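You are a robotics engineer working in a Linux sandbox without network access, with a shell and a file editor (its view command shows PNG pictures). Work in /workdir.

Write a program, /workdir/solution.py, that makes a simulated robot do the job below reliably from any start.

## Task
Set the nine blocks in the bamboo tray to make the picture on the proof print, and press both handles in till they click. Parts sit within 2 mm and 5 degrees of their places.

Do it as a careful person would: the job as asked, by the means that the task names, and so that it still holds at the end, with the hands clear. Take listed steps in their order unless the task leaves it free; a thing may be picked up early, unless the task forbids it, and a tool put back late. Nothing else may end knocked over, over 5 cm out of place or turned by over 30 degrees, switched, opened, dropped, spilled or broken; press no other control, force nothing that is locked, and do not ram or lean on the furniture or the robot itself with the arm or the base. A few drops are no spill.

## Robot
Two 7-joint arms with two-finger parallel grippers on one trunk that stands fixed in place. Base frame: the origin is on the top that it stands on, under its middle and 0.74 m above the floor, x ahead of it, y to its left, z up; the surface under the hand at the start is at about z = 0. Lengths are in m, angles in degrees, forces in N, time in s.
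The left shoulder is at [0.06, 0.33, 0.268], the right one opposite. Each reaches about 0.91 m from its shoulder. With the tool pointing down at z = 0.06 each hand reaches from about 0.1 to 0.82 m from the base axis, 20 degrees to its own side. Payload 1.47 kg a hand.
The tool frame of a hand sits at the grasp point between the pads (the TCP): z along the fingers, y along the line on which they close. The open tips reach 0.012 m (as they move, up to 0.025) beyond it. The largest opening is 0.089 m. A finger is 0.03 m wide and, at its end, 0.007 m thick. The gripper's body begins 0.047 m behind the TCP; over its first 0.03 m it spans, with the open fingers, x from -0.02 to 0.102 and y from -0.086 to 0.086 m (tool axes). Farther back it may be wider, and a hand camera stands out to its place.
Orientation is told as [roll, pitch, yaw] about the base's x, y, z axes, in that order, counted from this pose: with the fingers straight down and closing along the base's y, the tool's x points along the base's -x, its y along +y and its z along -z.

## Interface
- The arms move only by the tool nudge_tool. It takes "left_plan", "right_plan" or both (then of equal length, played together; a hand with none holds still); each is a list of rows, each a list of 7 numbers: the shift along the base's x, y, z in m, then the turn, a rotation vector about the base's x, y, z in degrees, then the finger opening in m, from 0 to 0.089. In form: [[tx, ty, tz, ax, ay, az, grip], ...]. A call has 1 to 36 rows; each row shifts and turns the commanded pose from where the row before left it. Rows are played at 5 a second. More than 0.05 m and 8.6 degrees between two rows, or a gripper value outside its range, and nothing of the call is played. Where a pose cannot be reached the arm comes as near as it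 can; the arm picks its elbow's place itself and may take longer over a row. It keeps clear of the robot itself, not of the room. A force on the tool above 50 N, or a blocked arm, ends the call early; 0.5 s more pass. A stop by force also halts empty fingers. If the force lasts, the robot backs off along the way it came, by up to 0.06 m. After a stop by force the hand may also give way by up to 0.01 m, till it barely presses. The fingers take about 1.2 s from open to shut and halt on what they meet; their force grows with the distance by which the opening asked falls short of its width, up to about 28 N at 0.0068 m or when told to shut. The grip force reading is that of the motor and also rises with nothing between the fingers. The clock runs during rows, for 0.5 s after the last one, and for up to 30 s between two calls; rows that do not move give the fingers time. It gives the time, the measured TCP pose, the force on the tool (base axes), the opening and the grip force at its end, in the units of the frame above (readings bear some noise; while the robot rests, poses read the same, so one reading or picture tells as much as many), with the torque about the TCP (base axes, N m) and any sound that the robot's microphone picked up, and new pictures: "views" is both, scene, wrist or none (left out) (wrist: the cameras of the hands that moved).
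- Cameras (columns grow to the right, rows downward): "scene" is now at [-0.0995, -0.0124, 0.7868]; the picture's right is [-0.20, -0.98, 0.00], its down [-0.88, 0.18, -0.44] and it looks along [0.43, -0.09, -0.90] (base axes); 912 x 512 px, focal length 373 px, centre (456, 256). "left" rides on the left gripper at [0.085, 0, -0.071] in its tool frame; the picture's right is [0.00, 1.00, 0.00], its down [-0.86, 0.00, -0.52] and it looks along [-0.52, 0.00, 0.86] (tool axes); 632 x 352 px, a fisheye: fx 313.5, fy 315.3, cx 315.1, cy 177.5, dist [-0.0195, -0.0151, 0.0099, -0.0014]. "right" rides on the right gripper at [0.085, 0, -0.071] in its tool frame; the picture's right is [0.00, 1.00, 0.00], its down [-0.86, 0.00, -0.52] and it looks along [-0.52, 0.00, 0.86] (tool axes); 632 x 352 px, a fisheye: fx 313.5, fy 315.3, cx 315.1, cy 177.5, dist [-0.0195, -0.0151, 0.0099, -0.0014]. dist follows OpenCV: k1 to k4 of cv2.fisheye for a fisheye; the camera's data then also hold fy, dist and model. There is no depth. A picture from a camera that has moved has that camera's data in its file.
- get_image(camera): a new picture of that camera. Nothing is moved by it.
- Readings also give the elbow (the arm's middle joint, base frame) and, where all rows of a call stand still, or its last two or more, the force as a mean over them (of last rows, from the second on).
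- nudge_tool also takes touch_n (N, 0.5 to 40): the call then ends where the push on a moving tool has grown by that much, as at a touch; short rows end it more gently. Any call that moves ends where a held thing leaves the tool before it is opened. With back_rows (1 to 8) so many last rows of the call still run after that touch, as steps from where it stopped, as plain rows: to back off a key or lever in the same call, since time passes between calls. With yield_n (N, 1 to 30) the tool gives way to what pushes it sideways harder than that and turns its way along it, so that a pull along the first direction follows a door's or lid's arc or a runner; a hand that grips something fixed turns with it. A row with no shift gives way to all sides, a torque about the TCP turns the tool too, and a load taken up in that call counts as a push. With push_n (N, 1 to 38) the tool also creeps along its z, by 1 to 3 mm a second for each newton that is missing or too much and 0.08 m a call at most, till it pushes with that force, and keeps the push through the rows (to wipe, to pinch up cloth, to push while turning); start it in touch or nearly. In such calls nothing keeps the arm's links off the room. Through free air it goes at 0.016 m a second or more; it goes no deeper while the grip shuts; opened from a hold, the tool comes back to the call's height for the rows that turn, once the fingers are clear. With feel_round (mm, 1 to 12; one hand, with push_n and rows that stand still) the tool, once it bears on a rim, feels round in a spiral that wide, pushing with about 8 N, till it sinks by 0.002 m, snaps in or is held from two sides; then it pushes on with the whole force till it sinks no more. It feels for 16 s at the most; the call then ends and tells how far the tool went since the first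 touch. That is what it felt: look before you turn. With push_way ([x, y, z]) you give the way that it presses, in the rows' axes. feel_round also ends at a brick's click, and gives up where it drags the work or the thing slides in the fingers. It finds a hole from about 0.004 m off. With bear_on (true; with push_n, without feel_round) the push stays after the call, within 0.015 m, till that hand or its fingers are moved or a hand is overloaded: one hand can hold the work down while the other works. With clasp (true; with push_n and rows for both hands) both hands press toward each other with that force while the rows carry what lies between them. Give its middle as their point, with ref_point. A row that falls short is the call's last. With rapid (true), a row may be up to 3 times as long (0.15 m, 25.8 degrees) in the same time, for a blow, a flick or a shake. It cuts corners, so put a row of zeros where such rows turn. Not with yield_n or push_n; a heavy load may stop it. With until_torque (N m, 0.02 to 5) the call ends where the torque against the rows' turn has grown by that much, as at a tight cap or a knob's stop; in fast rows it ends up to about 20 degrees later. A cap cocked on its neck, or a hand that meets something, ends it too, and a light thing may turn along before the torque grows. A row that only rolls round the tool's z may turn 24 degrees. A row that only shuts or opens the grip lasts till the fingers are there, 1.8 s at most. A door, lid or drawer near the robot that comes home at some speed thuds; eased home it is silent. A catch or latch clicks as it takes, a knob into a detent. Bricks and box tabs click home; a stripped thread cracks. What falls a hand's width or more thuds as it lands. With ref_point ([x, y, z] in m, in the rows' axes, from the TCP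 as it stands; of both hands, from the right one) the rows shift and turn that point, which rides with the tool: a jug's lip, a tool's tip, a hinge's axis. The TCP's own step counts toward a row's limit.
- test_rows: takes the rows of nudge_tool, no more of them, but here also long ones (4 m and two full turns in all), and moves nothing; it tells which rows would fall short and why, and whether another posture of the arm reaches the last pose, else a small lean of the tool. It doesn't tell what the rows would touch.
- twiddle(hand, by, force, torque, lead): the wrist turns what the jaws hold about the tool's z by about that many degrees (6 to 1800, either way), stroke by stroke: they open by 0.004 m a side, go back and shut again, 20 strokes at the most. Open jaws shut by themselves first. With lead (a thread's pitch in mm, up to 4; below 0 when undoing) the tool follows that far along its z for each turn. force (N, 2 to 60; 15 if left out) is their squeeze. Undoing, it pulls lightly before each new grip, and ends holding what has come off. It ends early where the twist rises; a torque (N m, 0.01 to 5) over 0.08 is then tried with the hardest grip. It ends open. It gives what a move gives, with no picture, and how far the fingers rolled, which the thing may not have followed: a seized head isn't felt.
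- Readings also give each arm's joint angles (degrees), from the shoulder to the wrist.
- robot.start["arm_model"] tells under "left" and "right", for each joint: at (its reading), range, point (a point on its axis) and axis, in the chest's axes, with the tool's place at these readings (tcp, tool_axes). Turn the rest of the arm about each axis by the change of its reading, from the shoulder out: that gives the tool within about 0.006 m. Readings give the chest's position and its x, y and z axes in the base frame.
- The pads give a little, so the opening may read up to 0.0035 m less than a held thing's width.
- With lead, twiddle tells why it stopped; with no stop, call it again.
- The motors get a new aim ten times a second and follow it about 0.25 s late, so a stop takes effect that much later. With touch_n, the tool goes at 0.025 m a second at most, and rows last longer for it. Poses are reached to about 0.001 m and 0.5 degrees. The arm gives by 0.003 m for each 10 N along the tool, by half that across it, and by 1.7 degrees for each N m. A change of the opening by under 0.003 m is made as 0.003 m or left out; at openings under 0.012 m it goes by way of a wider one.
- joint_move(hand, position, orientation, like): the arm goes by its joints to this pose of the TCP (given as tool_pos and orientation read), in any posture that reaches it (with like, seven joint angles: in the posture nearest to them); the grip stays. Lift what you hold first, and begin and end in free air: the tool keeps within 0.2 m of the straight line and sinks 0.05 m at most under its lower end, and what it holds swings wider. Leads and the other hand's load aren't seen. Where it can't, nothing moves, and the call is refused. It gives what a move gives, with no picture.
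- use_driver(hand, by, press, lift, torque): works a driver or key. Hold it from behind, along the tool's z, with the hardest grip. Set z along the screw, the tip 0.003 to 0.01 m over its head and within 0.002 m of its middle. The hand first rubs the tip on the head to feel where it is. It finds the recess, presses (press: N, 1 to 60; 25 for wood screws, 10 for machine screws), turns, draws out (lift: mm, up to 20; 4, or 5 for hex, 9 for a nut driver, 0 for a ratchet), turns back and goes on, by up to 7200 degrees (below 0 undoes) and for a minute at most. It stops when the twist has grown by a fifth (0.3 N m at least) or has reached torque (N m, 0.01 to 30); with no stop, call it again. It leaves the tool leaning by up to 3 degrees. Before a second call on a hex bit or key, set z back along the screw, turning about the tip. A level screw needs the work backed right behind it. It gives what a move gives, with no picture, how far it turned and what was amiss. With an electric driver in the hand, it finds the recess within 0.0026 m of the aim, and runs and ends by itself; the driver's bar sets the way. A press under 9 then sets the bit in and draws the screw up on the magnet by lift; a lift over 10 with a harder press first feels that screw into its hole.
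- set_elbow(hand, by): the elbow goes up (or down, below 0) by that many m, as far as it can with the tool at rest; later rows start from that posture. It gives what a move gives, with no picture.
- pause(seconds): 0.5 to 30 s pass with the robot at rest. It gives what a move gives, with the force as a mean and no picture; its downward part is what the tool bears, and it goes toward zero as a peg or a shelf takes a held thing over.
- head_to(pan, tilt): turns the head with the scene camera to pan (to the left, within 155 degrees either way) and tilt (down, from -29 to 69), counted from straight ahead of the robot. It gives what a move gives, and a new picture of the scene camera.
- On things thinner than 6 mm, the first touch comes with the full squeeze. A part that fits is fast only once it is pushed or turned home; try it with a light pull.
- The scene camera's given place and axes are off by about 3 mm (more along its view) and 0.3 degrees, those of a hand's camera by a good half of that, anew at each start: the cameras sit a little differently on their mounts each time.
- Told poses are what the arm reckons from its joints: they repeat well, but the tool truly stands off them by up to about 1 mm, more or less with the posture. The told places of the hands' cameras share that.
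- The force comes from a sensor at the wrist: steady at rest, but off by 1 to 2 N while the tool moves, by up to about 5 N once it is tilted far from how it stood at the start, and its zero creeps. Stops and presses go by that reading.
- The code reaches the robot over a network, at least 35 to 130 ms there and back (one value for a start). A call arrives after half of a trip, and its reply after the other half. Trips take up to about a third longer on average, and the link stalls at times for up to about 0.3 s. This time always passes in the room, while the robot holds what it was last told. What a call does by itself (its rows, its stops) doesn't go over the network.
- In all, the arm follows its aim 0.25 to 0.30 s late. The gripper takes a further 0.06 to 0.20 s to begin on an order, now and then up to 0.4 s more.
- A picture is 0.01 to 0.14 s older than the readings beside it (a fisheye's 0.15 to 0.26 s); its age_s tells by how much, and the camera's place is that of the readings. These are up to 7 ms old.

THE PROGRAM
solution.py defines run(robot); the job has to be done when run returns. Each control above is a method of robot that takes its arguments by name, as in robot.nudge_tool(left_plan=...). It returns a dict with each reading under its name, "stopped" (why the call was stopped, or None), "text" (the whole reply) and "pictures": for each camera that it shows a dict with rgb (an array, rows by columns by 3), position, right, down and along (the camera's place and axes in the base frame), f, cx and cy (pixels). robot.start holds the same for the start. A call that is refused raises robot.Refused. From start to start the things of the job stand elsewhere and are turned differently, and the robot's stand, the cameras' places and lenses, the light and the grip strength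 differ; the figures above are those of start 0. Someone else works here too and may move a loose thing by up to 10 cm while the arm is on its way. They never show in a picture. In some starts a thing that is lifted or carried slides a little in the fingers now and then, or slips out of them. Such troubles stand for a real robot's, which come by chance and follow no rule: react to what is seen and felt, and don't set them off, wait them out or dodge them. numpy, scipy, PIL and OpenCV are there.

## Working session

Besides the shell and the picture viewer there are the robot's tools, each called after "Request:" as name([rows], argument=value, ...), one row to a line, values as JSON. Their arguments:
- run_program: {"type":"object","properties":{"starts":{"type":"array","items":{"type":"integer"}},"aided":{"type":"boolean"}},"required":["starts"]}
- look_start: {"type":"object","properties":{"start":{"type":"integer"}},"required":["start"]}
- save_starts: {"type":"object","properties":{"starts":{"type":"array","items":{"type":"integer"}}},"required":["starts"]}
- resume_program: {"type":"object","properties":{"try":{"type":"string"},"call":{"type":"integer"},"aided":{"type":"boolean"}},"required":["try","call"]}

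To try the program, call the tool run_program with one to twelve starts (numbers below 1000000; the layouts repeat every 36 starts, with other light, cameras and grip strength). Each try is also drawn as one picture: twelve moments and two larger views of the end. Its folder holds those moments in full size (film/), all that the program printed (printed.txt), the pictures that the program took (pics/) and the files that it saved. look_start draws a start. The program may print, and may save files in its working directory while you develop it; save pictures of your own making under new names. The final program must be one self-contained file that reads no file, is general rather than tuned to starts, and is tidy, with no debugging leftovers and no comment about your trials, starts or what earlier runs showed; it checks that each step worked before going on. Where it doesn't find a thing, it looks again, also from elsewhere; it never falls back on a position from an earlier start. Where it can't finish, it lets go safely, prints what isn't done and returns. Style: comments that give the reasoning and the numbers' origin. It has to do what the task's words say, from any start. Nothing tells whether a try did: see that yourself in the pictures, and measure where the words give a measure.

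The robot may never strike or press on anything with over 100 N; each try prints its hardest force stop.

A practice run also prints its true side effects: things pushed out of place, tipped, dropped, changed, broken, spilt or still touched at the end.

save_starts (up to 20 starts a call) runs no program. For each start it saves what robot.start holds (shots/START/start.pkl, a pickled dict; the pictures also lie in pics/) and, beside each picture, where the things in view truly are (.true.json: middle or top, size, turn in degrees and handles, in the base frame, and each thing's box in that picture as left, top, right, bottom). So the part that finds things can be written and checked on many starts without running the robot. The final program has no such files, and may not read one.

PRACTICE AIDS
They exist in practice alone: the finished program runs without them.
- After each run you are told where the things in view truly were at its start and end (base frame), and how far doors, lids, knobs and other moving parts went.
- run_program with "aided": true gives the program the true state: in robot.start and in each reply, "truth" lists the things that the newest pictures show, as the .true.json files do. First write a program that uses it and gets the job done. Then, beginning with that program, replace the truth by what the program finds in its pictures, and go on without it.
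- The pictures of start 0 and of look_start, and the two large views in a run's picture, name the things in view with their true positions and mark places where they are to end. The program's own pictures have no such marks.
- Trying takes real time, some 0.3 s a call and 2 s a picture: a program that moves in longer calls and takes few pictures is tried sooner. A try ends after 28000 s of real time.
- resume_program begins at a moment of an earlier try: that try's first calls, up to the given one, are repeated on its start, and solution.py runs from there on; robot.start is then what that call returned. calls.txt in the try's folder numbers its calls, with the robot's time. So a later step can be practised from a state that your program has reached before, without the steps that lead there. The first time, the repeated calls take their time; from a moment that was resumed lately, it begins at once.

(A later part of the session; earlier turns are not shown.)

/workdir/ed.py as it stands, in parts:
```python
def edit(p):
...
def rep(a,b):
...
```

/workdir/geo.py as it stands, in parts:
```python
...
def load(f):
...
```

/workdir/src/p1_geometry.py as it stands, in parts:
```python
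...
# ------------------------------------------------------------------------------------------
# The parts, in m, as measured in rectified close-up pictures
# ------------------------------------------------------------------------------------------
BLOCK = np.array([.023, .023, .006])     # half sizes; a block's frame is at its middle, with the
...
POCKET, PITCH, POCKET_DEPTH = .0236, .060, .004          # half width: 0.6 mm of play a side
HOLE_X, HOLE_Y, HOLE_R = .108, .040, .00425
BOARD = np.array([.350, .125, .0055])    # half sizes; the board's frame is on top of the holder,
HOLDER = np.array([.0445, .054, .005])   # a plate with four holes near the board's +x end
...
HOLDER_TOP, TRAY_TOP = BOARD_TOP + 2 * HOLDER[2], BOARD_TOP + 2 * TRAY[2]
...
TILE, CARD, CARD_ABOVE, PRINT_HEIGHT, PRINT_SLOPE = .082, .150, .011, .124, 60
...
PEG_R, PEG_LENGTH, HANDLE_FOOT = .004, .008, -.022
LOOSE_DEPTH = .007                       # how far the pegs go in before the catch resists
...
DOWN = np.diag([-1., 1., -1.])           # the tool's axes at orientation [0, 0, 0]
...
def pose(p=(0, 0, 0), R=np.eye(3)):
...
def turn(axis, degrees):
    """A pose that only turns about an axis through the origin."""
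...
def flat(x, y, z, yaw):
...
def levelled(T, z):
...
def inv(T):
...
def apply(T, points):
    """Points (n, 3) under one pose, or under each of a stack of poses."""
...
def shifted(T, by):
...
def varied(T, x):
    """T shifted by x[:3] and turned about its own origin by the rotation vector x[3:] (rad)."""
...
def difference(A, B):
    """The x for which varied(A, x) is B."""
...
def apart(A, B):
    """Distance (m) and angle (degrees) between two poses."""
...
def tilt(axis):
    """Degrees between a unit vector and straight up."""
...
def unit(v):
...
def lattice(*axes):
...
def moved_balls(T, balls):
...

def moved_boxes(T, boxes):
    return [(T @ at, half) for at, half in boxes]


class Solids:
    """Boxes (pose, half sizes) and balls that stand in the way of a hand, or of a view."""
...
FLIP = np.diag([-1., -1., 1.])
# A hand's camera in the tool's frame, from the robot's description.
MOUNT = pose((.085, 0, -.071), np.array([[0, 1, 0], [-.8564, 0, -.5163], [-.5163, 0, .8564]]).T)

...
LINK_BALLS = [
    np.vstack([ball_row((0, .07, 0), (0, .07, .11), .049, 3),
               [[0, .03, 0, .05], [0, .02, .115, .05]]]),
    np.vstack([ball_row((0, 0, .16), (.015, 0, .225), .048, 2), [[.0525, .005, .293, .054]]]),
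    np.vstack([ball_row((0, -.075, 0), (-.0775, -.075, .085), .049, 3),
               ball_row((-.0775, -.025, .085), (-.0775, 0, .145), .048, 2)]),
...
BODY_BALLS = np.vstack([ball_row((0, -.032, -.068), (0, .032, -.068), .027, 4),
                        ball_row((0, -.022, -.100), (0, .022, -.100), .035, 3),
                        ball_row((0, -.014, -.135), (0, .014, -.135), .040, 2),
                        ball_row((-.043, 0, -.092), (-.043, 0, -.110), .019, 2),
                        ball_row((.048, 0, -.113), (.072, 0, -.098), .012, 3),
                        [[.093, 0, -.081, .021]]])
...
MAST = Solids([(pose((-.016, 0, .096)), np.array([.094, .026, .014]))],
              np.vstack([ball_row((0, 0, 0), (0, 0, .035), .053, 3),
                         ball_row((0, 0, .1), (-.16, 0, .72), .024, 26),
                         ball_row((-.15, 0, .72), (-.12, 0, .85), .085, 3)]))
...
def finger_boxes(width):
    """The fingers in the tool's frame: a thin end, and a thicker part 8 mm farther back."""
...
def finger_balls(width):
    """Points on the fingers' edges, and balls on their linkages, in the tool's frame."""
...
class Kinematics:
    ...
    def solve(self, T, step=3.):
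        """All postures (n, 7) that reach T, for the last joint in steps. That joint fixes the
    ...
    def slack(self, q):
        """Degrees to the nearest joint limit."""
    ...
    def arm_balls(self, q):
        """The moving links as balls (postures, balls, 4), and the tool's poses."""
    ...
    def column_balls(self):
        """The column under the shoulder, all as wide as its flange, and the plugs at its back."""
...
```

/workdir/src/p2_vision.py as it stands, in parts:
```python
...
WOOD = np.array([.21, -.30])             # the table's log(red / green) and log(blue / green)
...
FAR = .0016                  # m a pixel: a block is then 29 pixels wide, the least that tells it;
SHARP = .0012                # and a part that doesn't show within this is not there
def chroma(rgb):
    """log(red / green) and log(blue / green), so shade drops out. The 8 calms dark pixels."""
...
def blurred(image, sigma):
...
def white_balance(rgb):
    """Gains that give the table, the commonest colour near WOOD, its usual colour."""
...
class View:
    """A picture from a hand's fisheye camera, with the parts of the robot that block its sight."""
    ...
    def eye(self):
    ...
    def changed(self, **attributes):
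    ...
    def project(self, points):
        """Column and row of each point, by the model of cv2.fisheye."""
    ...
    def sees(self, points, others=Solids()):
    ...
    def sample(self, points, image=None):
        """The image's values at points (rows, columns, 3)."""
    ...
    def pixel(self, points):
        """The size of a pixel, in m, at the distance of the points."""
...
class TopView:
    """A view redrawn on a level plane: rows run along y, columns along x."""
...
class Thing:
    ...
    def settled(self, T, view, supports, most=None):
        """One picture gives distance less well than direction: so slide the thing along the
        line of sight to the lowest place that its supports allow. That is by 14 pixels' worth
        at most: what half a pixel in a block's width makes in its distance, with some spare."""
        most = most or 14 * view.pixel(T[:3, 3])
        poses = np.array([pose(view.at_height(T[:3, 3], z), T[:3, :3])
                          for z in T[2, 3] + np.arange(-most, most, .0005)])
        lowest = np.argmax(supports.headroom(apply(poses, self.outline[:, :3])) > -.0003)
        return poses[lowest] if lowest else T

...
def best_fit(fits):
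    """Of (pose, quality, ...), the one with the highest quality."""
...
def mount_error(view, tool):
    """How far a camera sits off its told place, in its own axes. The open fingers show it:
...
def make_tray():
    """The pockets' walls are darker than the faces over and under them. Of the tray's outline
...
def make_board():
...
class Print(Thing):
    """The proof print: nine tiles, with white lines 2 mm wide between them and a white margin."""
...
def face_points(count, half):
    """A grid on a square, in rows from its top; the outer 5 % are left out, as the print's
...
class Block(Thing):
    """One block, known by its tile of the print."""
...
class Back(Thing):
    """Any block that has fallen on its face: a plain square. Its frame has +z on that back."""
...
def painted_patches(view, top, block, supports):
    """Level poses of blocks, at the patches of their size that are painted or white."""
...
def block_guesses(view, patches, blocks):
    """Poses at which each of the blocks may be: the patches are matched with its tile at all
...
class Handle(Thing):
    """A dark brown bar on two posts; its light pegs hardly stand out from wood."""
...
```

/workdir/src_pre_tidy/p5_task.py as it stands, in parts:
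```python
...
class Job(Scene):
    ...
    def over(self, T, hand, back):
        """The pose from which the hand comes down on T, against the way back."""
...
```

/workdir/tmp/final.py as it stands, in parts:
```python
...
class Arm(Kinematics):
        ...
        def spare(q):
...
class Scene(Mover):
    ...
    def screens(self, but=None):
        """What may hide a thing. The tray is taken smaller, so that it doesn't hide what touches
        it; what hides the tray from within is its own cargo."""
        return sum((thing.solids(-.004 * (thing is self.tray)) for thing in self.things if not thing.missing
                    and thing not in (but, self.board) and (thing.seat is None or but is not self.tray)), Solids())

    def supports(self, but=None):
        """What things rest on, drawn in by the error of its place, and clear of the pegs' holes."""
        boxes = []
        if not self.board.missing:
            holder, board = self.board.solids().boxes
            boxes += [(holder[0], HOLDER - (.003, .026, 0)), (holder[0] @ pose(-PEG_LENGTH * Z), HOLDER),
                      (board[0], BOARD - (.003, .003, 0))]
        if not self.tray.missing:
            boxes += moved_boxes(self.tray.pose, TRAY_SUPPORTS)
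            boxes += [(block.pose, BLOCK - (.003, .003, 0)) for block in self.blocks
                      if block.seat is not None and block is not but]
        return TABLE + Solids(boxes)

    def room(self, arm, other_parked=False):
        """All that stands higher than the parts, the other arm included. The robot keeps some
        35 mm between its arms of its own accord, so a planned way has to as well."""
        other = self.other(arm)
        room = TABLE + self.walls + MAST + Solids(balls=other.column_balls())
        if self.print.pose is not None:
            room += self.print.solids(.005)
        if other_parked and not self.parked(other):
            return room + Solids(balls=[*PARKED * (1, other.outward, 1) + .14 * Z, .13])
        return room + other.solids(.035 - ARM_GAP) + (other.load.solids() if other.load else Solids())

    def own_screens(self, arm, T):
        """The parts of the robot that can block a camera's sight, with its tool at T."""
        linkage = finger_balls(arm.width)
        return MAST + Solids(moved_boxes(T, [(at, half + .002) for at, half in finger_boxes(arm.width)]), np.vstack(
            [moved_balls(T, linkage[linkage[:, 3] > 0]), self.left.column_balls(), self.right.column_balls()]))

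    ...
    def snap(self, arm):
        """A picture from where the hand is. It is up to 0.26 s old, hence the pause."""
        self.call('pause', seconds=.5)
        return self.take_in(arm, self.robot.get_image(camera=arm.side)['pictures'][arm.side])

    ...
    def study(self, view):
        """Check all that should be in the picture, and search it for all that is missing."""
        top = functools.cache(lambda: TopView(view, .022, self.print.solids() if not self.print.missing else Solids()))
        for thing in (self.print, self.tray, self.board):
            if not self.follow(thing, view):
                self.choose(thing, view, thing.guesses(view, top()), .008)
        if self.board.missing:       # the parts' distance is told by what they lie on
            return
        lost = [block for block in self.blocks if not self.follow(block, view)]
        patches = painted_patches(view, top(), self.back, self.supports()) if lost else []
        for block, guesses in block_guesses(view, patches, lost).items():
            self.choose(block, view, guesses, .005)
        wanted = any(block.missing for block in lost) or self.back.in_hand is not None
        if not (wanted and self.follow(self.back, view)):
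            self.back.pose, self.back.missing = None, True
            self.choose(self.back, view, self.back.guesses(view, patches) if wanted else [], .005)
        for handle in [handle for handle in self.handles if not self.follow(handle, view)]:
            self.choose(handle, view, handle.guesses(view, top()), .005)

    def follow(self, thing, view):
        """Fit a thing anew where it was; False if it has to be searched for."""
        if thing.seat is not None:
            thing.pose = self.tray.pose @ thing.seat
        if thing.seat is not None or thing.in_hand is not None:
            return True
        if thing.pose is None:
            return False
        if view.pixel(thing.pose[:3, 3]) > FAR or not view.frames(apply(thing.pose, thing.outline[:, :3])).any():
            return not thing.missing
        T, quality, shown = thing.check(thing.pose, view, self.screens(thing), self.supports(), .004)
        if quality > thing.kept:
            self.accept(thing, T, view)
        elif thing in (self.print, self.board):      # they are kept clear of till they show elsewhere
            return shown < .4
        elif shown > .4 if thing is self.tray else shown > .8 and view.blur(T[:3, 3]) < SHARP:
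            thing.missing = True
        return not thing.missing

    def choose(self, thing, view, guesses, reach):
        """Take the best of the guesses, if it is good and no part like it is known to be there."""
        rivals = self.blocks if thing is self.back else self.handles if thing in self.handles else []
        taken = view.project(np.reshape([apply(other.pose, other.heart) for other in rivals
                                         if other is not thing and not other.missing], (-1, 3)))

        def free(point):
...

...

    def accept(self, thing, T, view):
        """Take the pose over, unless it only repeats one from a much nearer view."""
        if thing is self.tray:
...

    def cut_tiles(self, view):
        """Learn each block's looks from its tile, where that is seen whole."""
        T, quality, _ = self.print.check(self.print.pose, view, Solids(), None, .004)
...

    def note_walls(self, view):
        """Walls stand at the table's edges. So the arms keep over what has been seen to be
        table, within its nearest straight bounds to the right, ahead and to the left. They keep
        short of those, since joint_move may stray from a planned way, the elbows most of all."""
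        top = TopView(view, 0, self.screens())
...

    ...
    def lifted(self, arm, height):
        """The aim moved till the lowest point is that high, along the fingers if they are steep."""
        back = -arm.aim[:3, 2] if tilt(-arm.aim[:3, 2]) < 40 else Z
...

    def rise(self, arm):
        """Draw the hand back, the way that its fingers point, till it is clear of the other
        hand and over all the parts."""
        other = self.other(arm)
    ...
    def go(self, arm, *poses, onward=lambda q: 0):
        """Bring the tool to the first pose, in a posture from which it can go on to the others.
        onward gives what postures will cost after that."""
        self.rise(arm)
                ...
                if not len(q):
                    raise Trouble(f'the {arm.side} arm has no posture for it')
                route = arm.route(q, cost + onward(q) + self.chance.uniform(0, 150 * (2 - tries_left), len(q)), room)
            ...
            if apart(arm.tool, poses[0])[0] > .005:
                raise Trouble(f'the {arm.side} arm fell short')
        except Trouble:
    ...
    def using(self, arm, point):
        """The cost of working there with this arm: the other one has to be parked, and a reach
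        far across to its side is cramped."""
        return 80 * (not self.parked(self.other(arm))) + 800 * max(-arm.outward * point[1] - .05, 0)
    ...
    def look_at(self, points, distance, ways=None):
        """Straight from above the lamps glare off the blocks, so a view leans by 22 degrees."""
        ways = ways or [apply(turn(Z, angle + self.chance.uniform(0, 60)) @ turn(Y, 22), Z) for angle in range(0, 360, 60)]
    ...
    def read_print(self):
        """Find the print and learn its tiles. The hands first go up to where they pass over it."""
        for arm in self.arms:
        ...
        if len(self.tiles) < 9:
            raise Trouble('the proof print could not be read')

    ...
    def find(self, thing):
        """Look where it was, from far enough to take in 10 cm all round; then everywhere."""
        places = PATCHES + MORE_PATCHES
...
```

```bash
    paint = np.maximum(vividness(top.rgb), ramp(top.relative_light(), 1.2, 1.4))
    radius = np.linalg.norm(stencil_points(.044, 0), axis=-1)
    stencil = contrast_stencil(radius < BLOCK[0], (radius > .034) & (radius < .044))
    return [block.settled(at @ pose(-BLOCK[2] * Z), view, supports, .03)
            for score, at in top.peaks(paint, lambda yaw: stencil, [0], 14, .035) if score > .15]


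def block_guesses(view, patches, blocks):
    """Poses at which each of the blocks may be: the patches are matched with its tile at all
    turns, level and tipped as much as with one side on the board's edge."""
    tips = [pose()] + [turn(axis, 16) for axis in SIDES]
    trials = np.array([[pose(BLOCK[2] * Z) @ shift @ tip @ turn(Z, yaw) @ pose(-BLOCK[2] * Z)
                        for shift in shifts(.009, 7) for yaw in range(0, 90, 10)] for tip in tips])
    found = {block: [] for block in blocks}
    for at in patches:
        faces = Block.faces(view, at @ trials.reshape(-1, 4, 4), Block.COARSE)
        for block in blocks:
            likeness = (faces @ block.looks[Block.COARSE].T).reshape(len(tips), -1)
            for tip, best in enumerate(likeness.argmax(1)):
                T = at @ trials[tip, best // 4] @ turn(Z, 90 * (best % 4))
                if likeness[tip, best] > .65:
                    found[block].append((likeness[tip, best], T))
    return {block: [T for _, T in sorted(found[block], key=lambda entry: -entry[0])[:5]]
            for block in blocks}


class Handle(Thing):
    """A dark brown bar on two posts; its light pegs hardly stand out from wood."""
    rounding, heart = .0015, BAR_AT
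    sure, kept = .5, .36     # lower, as its quality is a product of two shares
    width, depth, release = 2 * BAR[0], PEG_LENGTH, .028

    def __init__(self, number):
        brown = [(BAR_AT, BAR)] + [(np.array([0, y, POST_Z]), POST) for y in (-HOLE_Y, HOLE_Y)]
        pegs = [((0, y, HANDLE_FOOT + PEG_LENGTH / 2), np.array([PEG_R, PEG_R, PEG_LENGTH / 2]))
                for y in (-HOLE_Y, HOLE_Y)]
        edges = [box_marks(middle, half - self.rounding, .003, BRIGHTER) for middle, half in brown]
        super().__init__(f'handle {number}', [(pose(at), half) for at, half in brown + pegs],
                         np.vstack(edges))
        self.seats = [flat(x, 0, POST[2] - POST_Z, yaw)
                      for x in (-HOLE_X, HOLE_X) for yaw in (0, 180)]

    def showing(self, T, eye):
        """Only its outline shows: edges with the face beyond turned away, and no part behind."""
        eye = apply(inv(T), eye)
        points, facing, across, _, beyond = self.marks.transpose(1, 0, 2)
        ray = unit(points - eye)
        side = unit(facing * np.abs((across * ray).sum(1, keepdims=True))
                    + across * np.abs((facing * ray).sum(1, keepdims=True)))
        past = points + (self.rounding + .0015) * side
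        return (((facing * ray).sum(1) < 0) & ((beyond * ray).sum(1) > 0)
                & ~Solids(self.boxes[:3]).hide(eye, eye + 2 * (past - eye)))

    def guesses(self, view, top):
        """Brown bars, each taken as a handle's at all the ways in which it can lie or stand."""
        def stencil(yaw):
            x, y, _ = np.abs(stencil_points(.070, yaw)).transpose(2, 0, 1)
            between_posts = (np.abs(x - .021) < .005) & (y < .028)
            past_ends = (x < .01) & (np.abs(y - .065) < .004)
            return contrast_stencil((x < BAR[0]) & (y < BAR[1]), between_posts | past_ends)

        brown, found = brownness(blurred(top.rgb, .7)), []
        for score, at in top.peaks(brown, stencil, range(0, 180, 6), 4, .025):
            for roll in (90, -90, 0, 180) * (score > .25):
                T = pose(R=at[:3, :3]) @ turn(Y, roll) @ pose(-BAR_AT)
                height = BOARD[2] - apply(T, self.outline[:, :3])[:, 2].min()
                found.append(shifted(T, view.at_height(at[:3, 3], height)))
        return found

    def overlap(self, T, view, others):
        """How well the brown in the picture fills this outline and stays within it (0 to 1)."""
        ray = unit(T[:3, 3] - view.eye)
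        across = unit(np.cross(ray, T[:3, 1]))
        grid = lattice(np.arange(-.04, .04, .002), np.arange(-.07, .07, .002))
        points = T[:3, 3] + grid @ [across, np.cross(across, ray)]
        points = points[view.sees(points, others)]
        inside, near, within = (
            Solids(self.solids(grown, T).boxes[:3]).hide(view.eye, 2 * points - view.eye)
            for grown in (-.001, .003, .02))
        if not inside.any():
            return 0.
        brown = ramp(view.handles_alone.sample(points[None])[0, :, 0], 200, 130)
        return brown[inside].sum() / (inside.sum() + brown[within & ~near].sum())

    def rested(self, T, view, supports):
        """Its outline tells little of how it is tipped. But it either stands straight, or lies
        with its weight as low as what is under it allows."""
        along = unit(T[:3, 1] * [1, 1, 0])
        bar = pose(apply(T, BAR_AT), np.c_[np.cross(along, Z), along, Z])
        roll = 90 * round(np.degrees(np.arctan2(T[:3, 2] @ bar[:3, 0], T[2, 2])) / 90)
        tips = lattice(range(-14, 15, 2), range(-30, 31, 3) if abs(roll) == 90 else [0])
        turns = Rotation.from_euler('XY', tips + (0, roll), degrees=True).as_matrix()
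        poses = bar @ stacked(0, turns) @ pose(-BAR_AT)
        sinks = supports.headroom(apply(poses, self.outline[:, :3]))
        weight_at = apply(poses, [.6 * BAR_AT])[:, 0, 2] - sinks
        return self.settled(poses[weight_at.argmin()], view, supports, .03)

    def support_at(self, T, views, others):
        return self.fit(T, views, others, (.0003, .0003, .0003, .3, .3, .3), .0015)[1]

    def fit_held(self, T, views, others, tool):
        """It may have swung about the finger tips, so its brown is looked for at several angles."""
        fit, tips = super().fit_held, tool @ pose(.018 * Z)
        brown = [view.handles_alone for view in views]
        starts = [T] + [fit(tips @ turn(Y, swing) @ inv(tips) @ T, brown, others, tool, .008)[0]
                        for swing in (0, 6, -6, 12, -12)]
        return max((fit(start, views, others, tool, .002) for start in starts),
                   key=lambda found: found[1] * self.overlap(found[0], views[0], others))

    def check(self, T, view, others, supports, reach):
        T = self.settled(T, view, supports, .03)
        for share, tipped in ((2, 10), (1, 1)):
            spread = .01, .01, .001, tipped, tipped, 15
            T, _, _ = self.fit(T, [view.handles_alone], others, spread, share * reach)
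            T = self.rested(T, view, supports)
        T, support, shown = self.fit(T, [view], others, (.003, .003, .0005, .5, .5, 5), .0015)
        # Seen from an end, one that stands looks just like one on its back, which is far rarer.
        likely = .8 if tilt(T[:3, 2]) > 150 else 1
        # Close up, its edges fade into its own shadow; but then its brown tells all the better.
        overlap = self.overlap(T, view, others)
        support = max(support, .6 * ramp(overlap, .75, .95))
        return T, likely * overlap * support * ramp(shown, .4, .7), shown
EOF
awk 'length>100{print FILENAME":"FNR": "$0}' src/p1_geometry.py src/p2_vision.py
```

```text
(no output)
```

```bash
cd /workdir && cat > tmp/e6.py <<'EOF'
import sys; sys.path.insert(0,'.')
from ed import *
edit('src/p2_vision.py')
rep('''That is by 14 pixels' worth
        at most: what half a pixel in a block's width makes in its distance, with some spare."""''',
'''That is by 14 pixels' worth
        at most, about what an error of 2 pixels in a block's width makes in its distance."""''')
edit('src/p1_geometry.py')
rep("""# A hand's camera in the tool's frame, from the robot's description.
""","""# From the robot's description: the top that it stands on, the largest opening, and a hand's
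# camera in the tool's frame.
TABLE_HEIGHT, OPEN = .74, .089
""")
EOF
python3 tmp/e6.py
cat > src/p3_motion.py <<'EOF'
# ------------------------------------------------------------------------------------------
# Moving the arms
# ------------------------------------------------------------------------------------------
CEILING_OF_PARTS = .068      # a handle that is seated in the tray, the tallest part, ends at 0.064
CRUISE = .085                # the lowest point of hand and load at the ends of a long move
ARM_GAP, FINGER_GAP = .010, .0015      # kept round the ball outlines, and at the tips in a grasp
JOINT_WEIGHTS = np.array([1, 1, .7, .7, .4, .4, .3])     # about how far each joint moves things
# All costs, here and below, count in such weighted degrees of joint motion.


def ways(a, b, loaded):
    """The cost of going from each of the postures a to each of b. To bend the wrist the other
    way tips the hand by some 45 degrees, from where a load that slips falls badly."""
    a, b = np.atleast_2d(a, b)
    flips = a[:, 5:6] * b[:, 5] < 0
    return cdist(a * JOINT_WEIGHTS, b * JOINT_WEIGHTS) + (350 if loaded else 40) * flips


class Trouble(Exception):
    """A step didn't work out; the caller looks again and tries anew."""


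class Slip(Exception):
    """The load has left the fingers, so whatever was being done with it is over."""


class Arm(Kinematics):
    def __init__(self, side, start):
        super().__init__(side, start)
        self.side, self.outward = side, np.sign(self.shoulder[1])
        self.opening, self.load = OPEN, None         # the opening asked, and the part held
        self.read(start)
        self.aim = self.tool                         # the commanded pose
        self.waypoints = np.vstack([self.spread_postures((.1, -.2), (.5, .55), 500),
                                    self.spread_postures((-.08, .12), (.12, .22), 80)])
        self.trail = self.q[None]                    # the last route: a way out of a tight place

    def read(self, reply):
        angles = Rotation.from_euler('xyz', reply[self.side + '_orientation'], degrees=True)
        self.tool = pose(reply[self.side + '_tool_pos'], angles.as_matrix() @ DOWN)
        self.q = np.array(reply[self.side + '_joint angles'])
        self.width = reply[self.side + '_grip_width']
        self.force = np.array(reply[self.side + '_ft_force'])
        if self.load:
            self.load.pose = self.tool @ self.load.in_hand

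    def unload(self):
        part, self.load = self.load, None
        part.in_hand, part.blur = None, np.inf
        return part

    def spread_postures(self, low, high, count):
        """Postures to route through, with the hand pointing about down over a stretch of table:
        the work area, or the gap between the mast and the arm's own column."""
        rng, found = np.random.default_rng(0), []
        while len(found) < count:
            place = rng.uniform((*low, .12), (*high, rng.choice((.16, .42)))) * (1, self.outward, 1)
            q = self.solve(varied(flat(*place, rng.uniform(0, 360)) @ pose(R=DOWN),
                                  np.r_[0, 0, 0, rng.normal(0, .15, 3)]), 12)
            q = q[self.slack(q) > 10]
            found += list(rng.permutation(q)[:2])
        return np.array(found)

    def hand_balls(self, width=None):
        """Gripper and load in the tool's frame; with a width, the bare gripper at that opening."""
        balls = [BODY_BALLS, finger_balls(self.width if width is None else width)]
        if self.load and width is None:
            balls.append(moved_balls(self.load.in_hand, self.load.outline))
        return np.vstack(balls)

    def solids(self, spare=0.):
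        """The whole arm as an obstacle, its links made thicker by spare."""
        links, hand = self.arm_balls(self.q)[0][0] + (0, 0, 0, spare), self.hand_balls()
        return Solids(moved_boxes(self.tool, finger_boxes(self.width)),
                      np.vstack([links, moved_balls(self.tool, hand[hand[:, 3] > 0])]))

    def own_gap(self, links, hand):
        """Distance of the wrist and the hand from this arm's own column and upper arm."""
        outer = np.concatenate([links[:, -len(LINK_BALLS[-1]):], hand[:, hand[0, :, 3] > 0]], 1)
        upper = links[:, :len(LINK_BALLS[0]) + len(LINK_BALLS[1])]
        between = np.linalg.norm(outer[:, :, None, :3] - upper[:, None, :, :3], axis=-1)
        return np.minimum((between - outer[:, :, None, 3] - upper[:, None, :, 3]).min((1, 2)),
                          Solids(balls=self.column_balls()).gap(np.concatenate([outer, hand], 1)))

    def links_gap(self, links, hand, solids):
        """How far the links keep from the solids, from the arm itself and over all the parts."""
        over_parts = bottom(links) - CEILING_OF_PARTS
        return np.min([solids.gap(links), self.own_gap(links, hand), over_parts], 0)

    def strain(self, q):
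        """A cost for postures that joint_move may refuse or alter: the elbow folded up, stuck
        out to either side, or low."""
        elbow = self.links(q)[2][:, :3, 3] - self.shoulder
        return (6 * np.maximum(q[:, 3] - 150, 0) + 1500 * np.maximum(np.abs(elbow[:, 1]) - .18, 0)
                + .6 * np.maximum(np.abs(q[:, 1]) - 50, 0) ** 2)

    def postures(self, T, solids, hand):
        """The postures that reach T with the links clear, and how awkward each one is."""
        q = self.solve(T, 4)
        q = q[self.slack(q) > 5]
        if not len(q):
            return q, np.zeros(0)
        hands = np.broadcast_to(moved_balls(T, hand), (len(q), *hand.shape))
        gap = self.links_gap(self.arm_balls(q)[0], hands, solids)
        # The controller shifts the elbow a little during rows: so room to spare counts, and
        # so does distance from the joint limits, a stretched elbow and a straight wrist.
        room = np.min([self.slack(q), q[:, 3] - 20, np.abs(q[:, 5]) - 10], 0)
        cost = 3 * np.maximum(25 - room, 0) + 2000 * np.maximum(.05 - gap, 0) + self.strain(q)
        return q[gap > ARM_GAP], cost[gap > ARM_GAP]

    def approach(self, poses, solids, hand):
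        """Like postures, for the first pose, if the arm can go on from it to the others."""
        q, cost = self.postures(poses[-1], solids, hand)
        for T in poses[-2::-1]:
            if not len(q):
                break
            before, own = self.postures(T, solids, hand)
            jump = cdist(before, q, 'chebyshev')
            onward = np.where(jump < 25, cost, np.inf).min(1, initial=np.inf)
            q, cost = before[onward < np.inf], np.maximum(own, onward)[onward < np.inf]
        return q, cost

    def effort(self, q, cost):
        """The cost of the best of some postures, with the way there."""
        return np.min(cost + ways(self.q, q, self.load), initial=np.inf)

    def room_and_fall(self, q, solids):
        """For each posture: the room that is left over the gaps to be kept, and how far a load
        would fall. Behind the robot's feet it would miss the table."""
        links, tool = self.arm_balls(q)
        hand = moved_balls(tool, self.hand_balls())
        gap = np.minimum(self.links_gap(links, hand, solids), solids.gap(hand))
        fall = bottom(hand) + TABLE_HEIGHT * (tool[:, 0, 3] < -.09)
        return np.minimum(gap - ARM_GAP, bottom(hand) - CEILING_OF_PARTS), fall * bool(self.load)

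    def route(self, goals, cost, solids):
        """Postures from here to the best goal, joined by clear straight lines in joint space.
        Lines are checked only once they lie on the shortest route."""
        best = np.argsort(cost + ways(self.q, goals, self.load)[0])
        best = best[np.unique(np.round(goals[best] / 25), axis=0, return_index=True)[1]]
        nodes = np.vstack([self.q, goals[best], self.trail, self.waypoints])
        ends = np.arange(1, 1 + len(best))
        room, fall = self.room_and_fall(nodes, solids)
        # Each stop costs a little, and more so where a load that slips would fall far.
        toll = 10 + self.strain(nodes) / 2 + 600 * np.maximum(fall - .12, 0)
        direct = ways(nodes, nodes, self.load)
        length = direct + toll[:, None]
        length[:, 1 + len(best):][:, room[1 + len(best):] < 0] = np.inf
        clear = set()
        for _ in range(300):
            far, before = dijkstra(length, indices=0, return_predecessors=True)
            path = [ends[np.argmin(far[ends] + cost[best])]]
            if far[path[0]] == np.inf:
                break
            while path[0]:
                path.insert(0, before[path[0]])
            unchecked = [pair for pair in zip(path, path[1:]) if pair not in clear]
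            for a, b in unchecked:
                steps = int(np.abs((nodes[b] - nodes[a]) * JOINT_WEIGHTS).sum() / 2.5) + 2
                line = np.linspace(nodes[a], nodes[b], steps)
                room_on_line, fall_on_line = self.room_and_fall(line, solids)
                # An end that is already tight may be left, or reached, by a line no tighter.
                if room_on_line.min() < min(0, room[a], room[b]) - .001:
                    length[a, b] = np.inf
                    # Lines that pass close by the same posture are likely blocked as well.
                    via = ways(line[room_on_line.argmin()], nodes, self.load)
                    length += 30 * (via + via.T < direct + 3)
                    break
                clear.add((a, b))
                if (higher := fall_on_line.max() - max(fall[a], fall[b])) > .06:
                    length[a, b] += 200 + 1500 * higher
                    break
            else:
                self.trail = nodes[path]
                return self.trail
        raise Trouble(f'no clear way for the {self.side} arm')


class Mover:
    """The robot's calls, with the readings kept."""

    def __init__(self, robot):
        self.robot = robot
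        self.arms = self.left, self.right = Arm('left', robot.start), Arm('right', robot.start)
        self.clicks, self.time = 0, 0.

    def other(self, arm):
        return self.right if arm is self.left else self.left

    def call(self, control, **arguments):
        try:
            reply = getattr(self.robot, control)(**arguments)
        except self.robot.Refused as refusal:
            raise Trouble(f'{control} was refused: {refusal}') from None
        for arm in self.arms:
            arm.read(reply)
            # Rows count from the commanded pose; after a stop that is no longer where they led.
            off, turned = apart(arm.aim, arm.tool)
            if reply['stopped'] or off > .003 or turned > 2:
                arm.aim = arm.tool
        self.time = reply['time']
        self.clicks += len(re.findall('heard:.*(snap|click)', reply['text']))
        lost = 'held thing left' in str(reply['stopped'])
        for arm in self.arms:
            # The pads give by 3.5 mm at most, so an opening 5 mm short has nothing in it.
            if arm.load and (lost or arm.width < arm.load.width - .005):
                part = arm.unload()
                part.missing = True
                raise Slip(f'the {part.name} slipped out of the fingers')
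        return reply

    def swing(self, arm, route):
        """Follow a route. joint_move picks its own way, so it is given short pieces, and none
        that tips a load by the 30 degrees that it refuses."""
        for a, b in zip(route, route[1:]):
            pointing = arm.links(np.linspace(a, b, 21))[-1][:, :3, 2]
            tipping = 20 * np.degrees(np.linalg.norm(np.diff(pointing, axis=0), axis=1).max())
            pieces = max(np.abs((b - a) * JOINT_WEIGHTS).max() / 35, tipping / 26 * bool(arm.load))
            stops = np.linspace(a, b, int(pieces) + 2)
            for since, q in zip(stops, stops[1:]):
                if stopped := self.turn_joints(arm, since, q)['stopped']:
                    self.turn_joints(arm, arm.q, since)     # away from what it met, as it came
                    raise Trouble(f'the {arm.side} arm was stopped on its way: {stopped}')
                T = arm.links(q)[-1][0]
                off, turned = apart(arm.tool, T)
                if off > .005 or turned > 3 or np.abs(arm.q - q).max() > 30:
                    raise Trouble(f'the {arm.side} arm did not come out as planned')
                arm.aim = T

    def turn_joints(self, arm, since, q):
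        """From one posture to the next. Where joint_move refuses that, it is played as rows."""
        path = arm.links(np.linspace(since, q, 31)[1:])[-1]
        angles = Rotation.from_matrix(path[-1, :3, :3] @ DOWN).as_euler('xyz', degrees=True)
        try:
            return self.call('joint_move', hand=arm.side, position=path[-1, :3, 3].tolist(),
                             orientation=angles.tolist(), like=q.tolist())
        except Trouble:
            return self.play(arm, path)

    def play(self, arm, poses, **options):
        """One row to each of the poses. Rows are played to 0.1 mm, so they are rounded here,
        and each makes up for the rounding of the one before."""
        rows = []
        for T in poses:
            d = difference(arm.aim, T)
            shift, spin = np.round(d[:3], 4), np.round(np.degrees(d[3:]), 1)
            arm.aim = varied(arm.aim, np.r_[shift, np.radians(spin)])
            rows.append([*shift.tolist(), *spin.tolist(), arm.opening])
        return self.call('nudge_tool', **{arm.side + '_plan': rows}, **options)

    def line(self, arm, T, step=.02, opening=None, **options):
        """Move the tool straight to T, in rows of about that step, of which a call takes 36."""
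        arm.opening = arm.opening if opening is None else opening
        way, turned = apart(arm.aim, T)
        shares = np.linspace(0, 1, min(int(max(way / step, turned / 6)), 35) + 2)[1:]
        poses = [varied(arm.aim, share * difference(arm.aim, T)) for share in shares]
        return self.play(arm, poses, **options)

    def grip(self, arm, opening):
        return self.line(arm, arm.aim, opening=opening)

    def steer(self, arm, T, step=.02, **options):
        """Like line, but make up for how far the tool stands off its aim, some 0.5 mm. That
        stays the same for as long as the joints keep turning the same way."""
        return self.line(arm, varied(T, difference(arm.tool, arm.aim)), step, **options)
EOF
cat > tmp/e7.py <<'EOF'
import sys; sys.path.insert(0,'.')
from ed import *
edit('src/p1_geometry.py')
rep("""def moved_boxes(T, boxes):""","""def bottom(balls):
    \"\"\"The height of the lowest point, for each set (..., n, 4) of balls.\"\"\"
    return (balls[..., 2] - balls[..., 3]).min(-1)


def moved_boxes(T, boxes):""")
EOF
python3 tmp/e7.py
cat > src/p4_scene.py <<'EOF'
# ------------------------------------------------------------------------------------------
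# Keeping track of what lies where
# ------------------------------------------------------------------------------------------
TABLE = Solids([(pose((0, 0, -.5)), np.array([2, 2, .5]))])
# What a thing can rest on in the tray: the floors of pockets and holes, the ribs between the
# pockets, and the rims. Each is given as x, y, the height of its top, and half sizes in x and y.
TRAY_FLOORS = [(0, 0, -POCKET_DEPTH, .09, .09), (0, 0, -LOOSE_DEPTH, .12, .09)]
TRAY_RIBS = [rib for s in (-1, 1) for rib in (
    (s * PITCH / 2, 0, 0, .0045, .09), (0, s * PITCH / 2, 0, .09, .0045),
    (0, s * .091, 0, .12, .0055), (s * .0925, 0, 0, .007, .09), (s * HOLE_X, 0, 0, .013, .028))]
TRAY_SUPPORTS = [(pose((x, y, top - .005)), np.array([dx, dy, .005]))
                 for x, y, top, dx, dy in TRAY_FLOORS + TRAY_RIBS]
PARKED = np.array([.27, .36, .40])       # of the left hand: high, and over its own side
# Patches of the table that together take in all that the hands can reach, from right to left.
PATCHES = [(.30, -.33), (.45, -.45), (.08, -.17), (.33, -.05), (.30, .22), (.08, .15), (.42, .36)]
MORE_PATCHES = [(.15, -.52), (.52, -.20), (.15, 0), (.50, .10), (.15, .45), (-.05, -.17),
                (-.05, .17)]


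def tile_middle(row, column):
    return np.array([(column - 1) * TILE, (1 - row) * TILE, 0])


class Scene(Mover):
    def __init__(self, robot):
        super().__init__(robot)
        self.print, self.tray, self.board = Print(), make_tray(), make_board()
        self.tiles, self.handles, self.back = {}, [Handle(1), Handle(2)], Back()
        # Less the margins of note_walls, this is the room that the arms start in.
        self.table, self.walls = lattice((0, .5), (-.56, .56)), Solids()
        self.setbacks = []                   # (arm, tool pose) at which something went wrong
        self.chance = np.random.default_rng(0)               # makes each new try a little different
        self.gains, self.offsets, self.views = {}, {}, {}    # of each hand's camera
        for arm in self.arms:
            picture = robot.start['pictures'][arm.side]
            self.gains[arm] = white_balance(picture['rgb'])
            self.offsets[arm] = mount_error(View(picture), arm.tool)
            self.take_in(arm, picture)

    @property
    def blocks(self):
        return [self.tiles[place] for place in sorted(self.tiles)]

    @property
    def things(self):
        return [self.print, self.tray, self.board, *self.blocks, *self.handles, self.back]

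    # -- what is in the way ---------------------------------------------------------------
    def parts(self, *but):
        return sum((thing.solids() for thing in self.things
                    if thing.pose is not None and thing not in but), Solids())

    def screens(self, but=None):
        """What may hide a thing. The tray is taken smaller, so that it doesn't hide what touches
        it; what hides the tray from within is its own cargo."""
        return sum((thing.solids(-.004 * (thing is self.tray)) for thing in self.things
                    if not thing.missing and thing not in (but, self.board)
                    and (thing.seat is None or but is not self.tray)), Solids())

    def supports(self):
        """What things rest on, drawn in by the error of its place, and clear of the pegs' holes."""
        boxes = []
        if not self.board.missing:
            (holder, _), (board, _) = self.board.solids().boxes
            boxes += [(holder, HOLDER - (.003, .026, 0)), (holder @ pose(-PEG_LENGTH * Z), HOLDER),
                      (board, BOARD - (.003, .003, 0))]
        if not self.tray.missing:
            boxes += moved_boxes(self.tray.pose, TRAY_SUPPORTS)
            boxes += [(block.pose, BLOCK - (.003, .003, 0)) for block in self.blocks
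                      if block.seat is not None]
        return TABLE + Solids(boxes)

    def room(self, arm, other_parked=False):
        """All that stands higher than the parts, the other arm included. The robot keeps some
        35 mm between its arms of its own accord, so a planned way has to as well."""
        other = self.other(arm)
        room = TABLE + self.walls + MAST + Solids(balls=other.column_balls())
        if self.print.pose is not None:
            room += self.print.solids(.005)
        if other_parked and not self.parked(other):
            return room + Solids(balls=[*PARKED * (1, other.outward, 1) + .14 * Z, .13])
        room += other.solids(.035 - ARM_GAP)
        return room + other.load.solids() if other.load else room

    def own_screens(self, arm, T):
        """The parts of the robot that can block a camera's sight, with its tool at T."""
        fingers = [(at, half + .002) for at, half in finger_boxes(arm.width)]
        linkage = finger_balls(arm.width)
        balls = [moved_balls(T, linkage[linkage[:, 3] > 0]),
                 self.left.column_balls(), self.right.column_balls()]
        return MAST + Solids(moved_boxes(T, fingers), np.vstack(balls))

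    # -- pictures -------------------------------------------------------------------------
    def snap(self, arm):
        """A picture from where the hand is. It is up to 0.26 s old, hence the pause."""
        self.call('pause', seconds=.5)
        return self.take_in(arm, self.robot.get_image(camera=arm.side)['pictures'][arm.side])

    def take_in(self, arm, picture):
        blocked = (self.own_screens(arm, arm.tool) + self.other(arm).solids()
                   + Solids(balls=arm.arm_balls(arm.q)[0][0]))
        view = self.views[arm] = View(picture, self.gains[arm], self.offsets[arm], blocked)
        self.study(view)
        if view.eye[2] > .25:
            self.note_walls(view)
        return view

    def study(self, view):
        """Check all that should be in the picture, and search it for all that is missing."""
        @functools.cache
        def top():
            """At about the height of a block's face on the board; drawn only for a search."""
            return TopView(view, .022, Solids() if self.print.missing else self.print.solids())

        for thing in (self.print, self.tray, self.board):
            if not self.follow(thing, view):
                self.choose(thing, view, thing.guesses(view, top()), .008)
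        if self.board.missing:       # the parts' distance is told by what they lie on
            return
        lost = [block for block in self.blocks if not self.follow(block, view)]
        patches = painted_patches(view, top(), self.back, self.supports()) if lost else []
        for block, guesses in block_guesses(view, patches, lost).items():
            self.choose(block, view, guesses, .005)
        # A block that shows nowhere may lie on its face.
        wanted = any(block.missing for block in lost) or self.back.in_hand is not None
        if not (wanted and self.follow(self.back, view)):
            self.back.pose, self.back.missing = None, True
            self.choose(self.back, view, self.back.guesses(view, patches) if wanted else [], .005)
        for handle in [handle for handle in self.handles if not self.follow(handle, view)]:
            self.choose(handle, view, handle.guesses(view, top()), .005)

    def follow(self, thing, view):
        """Fit a thing anew where it was; False if it has to be searched for."""
        if thing.seat is not None:
            thing.pose = self.tray.pose @ thing.seat
        if thing.seat is not None or thing.in_hand is not None:
            return True
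        if thing.pose is None:
            return False
        outline = apply(thing.pose, thing.outline[:, :3])
        if view.pixel(thing.pose[:3, 3]) > FAR or not view.frames(outline).any():
            return not thing.missing
        T, quality, shown = self.check(thing, thing.pose, view, .004)
        if quality > thing.kept:
            self.accept(thing, T, view)
        elif thing in (self.print, self.board):      # kept clear of till they show elsewhere
            return shown < .4
        elif shown > .4 if thing is self.tray else shown > .8 and view.blur(T[:3, 3]) < SHARP:
            thing.missing = True
        return not thing.missing

    def check(self, thing, T, view, reach):
        return thing.check(T, view, self.screens(thing), self.supports(), reach)

    def choose(self, thing, view, guesses, reach):
        """Take the best of the guesses, if it is good and no part like it is known to be there."""
        like = self.blocks if thing is self.back else self.handles if thing in self.handles else []
        taken = [apply(other.pose, other.heart) for other in like
                 if other is not thing and not other.missing]
        taken = view.project(np.reshape(taken, (-1, 3)))

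        def good(T, quality, shown):
            heart = apply(T, thing.heart)
            gaps = np.linalg.norm(taken - view.project(heart), axis=1) * view.pixel(heart)
            near = view.pixel(T[:3, 3]) < FAR or thing is self.print
            return quality > thing.sure and shown > .25 and near and (gaps > .01).all()

        fits = [self.check(thing, T, view, reach) for T in guesses]
        if fits := [fit for fit in fits if good(*fit)]:
            self.accept(thing, best_fit(fits)[0], view)

    def accept(self, thing, T, view):
        """Take the pose over, unless it only repeats one from a much nearer view."""
        if thing is self.tray:
            # It looks the same both ways round: keep to one, at first the one that has the
            # picture's top away from the robot.
            upward = X if thing.pose is None else thing.pose[:3, 1]
            T = T if T[:3, 1] @ upward >= 0 else T @ turn(Z, 180)
        if thing is self.board:
            T = levelled(T, HOLDER_TOP)
        large = thing in (self.print, self.tray, self.board)
        blur = view.pixel(T[:3, 3]) if large else view.blur(T[:3, 3])
        if blur < max(1.3 * thing.blur, .0009) or apart(T, thing.pose)[0] > 7 * blur:
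            thing.pose, thing.blur = T, blur
        thing.missing, thing.seen_in = False, view

    def unread_tiles(self):
        return [place for place in itertools.product(range(3), repeat=2) if place not in self.tiles]

    def cut_tiles(self, view):
        """Learn each block's looks from its tile, where that is seen whole."""
        T, quality, _ = self.print.check(self.print.pose, view, Solids(), None, .004)
        for place in self.unread_tiles():
            points = apply(T, face_points(48, TILE / 2) + tile_middle(*place))
            if quality > self.print.kept and view.sees(points.reshape(-1, 3)).all():
                self.tiles[place] = Block(*place, view.sample(points))

    def note_walls(self, view):
        """Walls stand at the table's edges. So the arms keep over what has been seen to be
        table, within its nearest straight bounds to the right, ahead and to the left. They keep
        short of those, since joint_move may stray from a planned way, the elbows most of all."""
        top = TopView(view, 0, self.screens())
        wood = (np.linalg.norm(chroma(blurred(top.rgb, 1)) - WOOD, axis=-1) < .08) & (top.seen > 0)
        wood = cv2.erode(np.uint8(wood), np.ones((5, 5)), borderValue=0) > 0
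        points = np.vstack([self.table, top.points[wood][:, :2]])
        self.table, self.walls = cv2.convexHull(np.float32(points))[:, 0], Solids()
        for side, short in ((-90, .09), (0, .05), (90, .09)):
            frames = [flat(.25, .3 * np.sign(side), 0, side + angle) for angle in range(-15, 16)]
            extents = [((self.table - frame[:2, 3]) @ frame[:2, 0]).max() for frame in frames]
            wall = frames[np.argmin(extents)] @ pose((min(extents) - short + .5) * X)
            self.walls += Solids([(wall, np.array([.5, 2, 2]))])

    # -- getting about --------------------------------------------------------------------
    def shun(self, arm, T):
        """A cost for poses within some 3 cm and 14 degrees of a setback."""
        gaps = [apart(T, where) for which, where in self.setbacks if which is arm]
        return 400 * np.exp(-((np.reshape(gaps, (-1, 2)) / (.03, 14)) ** 2).sum(1)).sum()

    def lowest(self, arm, T=None):
        return bottom(moved_balls(arm.tool if T is None else T, arm.hand_balls()))

    def lifted(self, arm, height):
        """The aim moved till the lowest point is that high, along the fingers if they are steep."""
        back = -arm.aim[:3, 2] if tilt(-arm.aim[:3, 2]) < 40 else Z
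        return shifted(arm.aim, back * (height - self.lowest(arm)) / back[2])

    def rise(self, arm):
        """Draw the hand back, the way that its fingers point, till it is clear of the other
        hand and over all the parts."""
        other = self.other(arm)
        beside = other.solids() + (other.load.solids() if other.load else Solids())
        if beside.gap(moved_balls(arm.tool, arm.hand_balls())) < ARM_GAP:
            self.line(arm, arm.aim @ pose(-.07 * Z), .01, touch_n=15)
        if self.lowest(arm) < CRUISE - .005:
            self.line(arm, self.lifted(arm, CRUISE), .012)

    def go(self, arm, *poses, onward=lambda q: 0):
        """Bring the tool to the first pose, in a posture from which it can go on to the others.
        onward gives what postures will cost after that."""
        self.rise(arm)
        try:
            for tries in range(3):
                room = self.room(arm)
                q, cost = arm.approach(poses, room, arm.hand_balls())
                if not len(q):
                    raise Trouble(f'the {arm.side} arm has no posture for it')
                cost += onward(q) + self.chance.uniform(0, 150 * tries, len(q))
                route = arm.route(q, cost, room)
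                if len(route) == 2 and np.abs(route[1] - route[0]).max() < 15:
                    self.line(arm, poses[0])     # so short a way is as good as straight
                    break
                try:
                    self.swing(arm, route)
                    break
                except Trouble:
                    if tries == 2:
                        raise
            if apart(arm.tool, poses[0])[0] > .005:
                raise Trouble(f'the {arm.side} arm fell short')
        except Trouble:
            self.setbacks.append((arm, poses[0]))
            raise

    def parked(self, arm):
        return np.linalg.norm(arm.tool[:3, 3] - PARKED * (1, arm.outward, 1)) < .02

    def park(self, arm):
        if not self.parked(arm):
            self.rise(arm)
            room, hand, place = self.room(arm), arm.hand_balls(), PARKED * (1, arm.outward, 1)
            poses = [flat(*place, yaw) @ pose(R=DOWN) for yaw in range(0, 360, 45)]
            costs = [arm.effort(*arm.postures(T, room, hand)) + self.shun(arm, T) for T in poses]
            self.go(arm, poses[np.argmin(costs)])

    def using(self, arm, point):
        """The cost of working there with this arm: the other one has to be parked, and a reach
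        far across to its side is cramped."""
        return 80 * (not self.parked(self.other(arm))) + 800 * max(-arm.outward * point[1] - .05, 0)

    def viewpoints(self, arm, points, distance, directions):
        """The cost and the tool's pose for each view of the points from one of the directions."""
        middle, other = points.mean(0), self.other(arm)
        room, hand = self.room(arm, not other.load), arm.hand_balls()
        screens = Solids() if self.print.missing else self.print.solids(-.005)
        screens += other.solids() if other.load else Solids()
        for way, roll in itertools.product(directions, range(0, 360, 45)):
            right = unit(np.cross(Y, way))
            camera = pose(middle + distance * way, np.c_[right, np.cross(right, way), -way])
            # Aimed 8 degrees low, as the fingers fill the picture's lower part.
            camera = camera @ turn(Z, roll) @ turn(X, -8)
            T = camera @ inv(MOUNT)
            balls = moved_balls(T, hand)
            if tilt(-T[:3, 2]) < 65 and room.gap(balls) > .02 and bottom(balls) > CRUISE:
                view = self.views[arm].changed(pose=camera, blocked=self.own_screens(arm, T))
                hidden = 1 - view.sees(points, screens).mean()
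                yield (arm.effort(*arm.postures(T, room, hand)) + 1200 * hidden
                       + self.shun(arm, T) + self.using(arm, middle)), T

    def aim_camera(self, points, distance, directions):
        """Bring a free hand to where its camera sees the points, and return its arm; None if
        there is no such place. The next best places are much like the best, so they are skipped."""
        options = [(cost, arm, T) for arm in self.arms if not arm.load
                   for cost, T in self.viewpoints(arm, points, distance, directions)
                   if cost < np.inf]
        for _, arm, T in sorted(options, key=cost_of)[:12:4]:
            with contextlib.suppress(Trouble):
                if not self.other(arm).load:
                    self.park(self.other(arm))
                self.go(arm, T)
                return arm
        return None

    def look_at(self, points, distance, directions=None):
        """Straight from above the lamps glare off the blocks, so a view leans by 22 degrees."""
        directions = directions or [
            apply(turn(Z, angle + self.chance.uniform(0, 60)) @ turn(Y, 22), Z)
            for angle in range(0, 360, 60)]
        arm = self.aim_camera(points, distance, directions)
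        return arm and self.snap(arm)

    def look_over(self, x, y, distance=.33):
        return self.look_at(lattice(*[(-.07, 0, .07)] * 2, [.02]) + (x, y, 0), distance)

    def read_print(self):
        """Find the print and learn its tiles. The hands first go up to where they pass over it."""
        for arm in self.arms:
            self.line(arm, shifted(arm.tool, (.38 - arm.tool[2, 3]) * Z), .04)
        for angle, arm in itertools.product((0, 40, -80), self.arms):
            if self.print.missing:
                self.line(arm, pose(arm.aim[:3, 3], turn(Z, angle)[:3, :3] @ arm.aim[:3, :3]))
                self.snap(arm)
        corners = lattice(*[(-.6 * TILE, .6 * TILE)] * 2, [.002])
        for lean in (0, 15, -15, 0):
            if self.print.pose is not None and self.unread_tiles():
                points = np.vstack([tile_middle(*place) + corners for place in self.unread_tiles()])
                facing = (self.print.pose @ turn(Y, lean))[:3, 2]
                if view := self.look_at(apply(self.print.pose, points), .34, [facing]):
                    self.cut_tiles(view)
        if self.unread_tiles():
            raise Trouble('the proof print could not be read')

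    def survey(self):
        for x, y in PATCHES:
            self.look_over(x, y)

    def find(self, thing):
        """Look where it was, from far enough to take in 10 cm all round; then everywhere."""
        places = PATCHES + MORE_PATCHES
        if thing.pose is not None:
            last = thing.pose[:2, 3]
            places = [last, last] + sorted(places, key=lambda place: np.linalg.norm(place - last))
        for place in places:
            # A block may be the one that lies face down, which is found in the search for it.
            face_down = thing is self.back or thing in self.blocks and not self.back.missing
            if thing.missing and not face_down:
                self.look_over(*place, .3)
        return not thing.missing
EOF
awk 'length>100{print FILENAME":"FNR": "$0}' src/p[1-4]*.py
```

```text
(no output)
```

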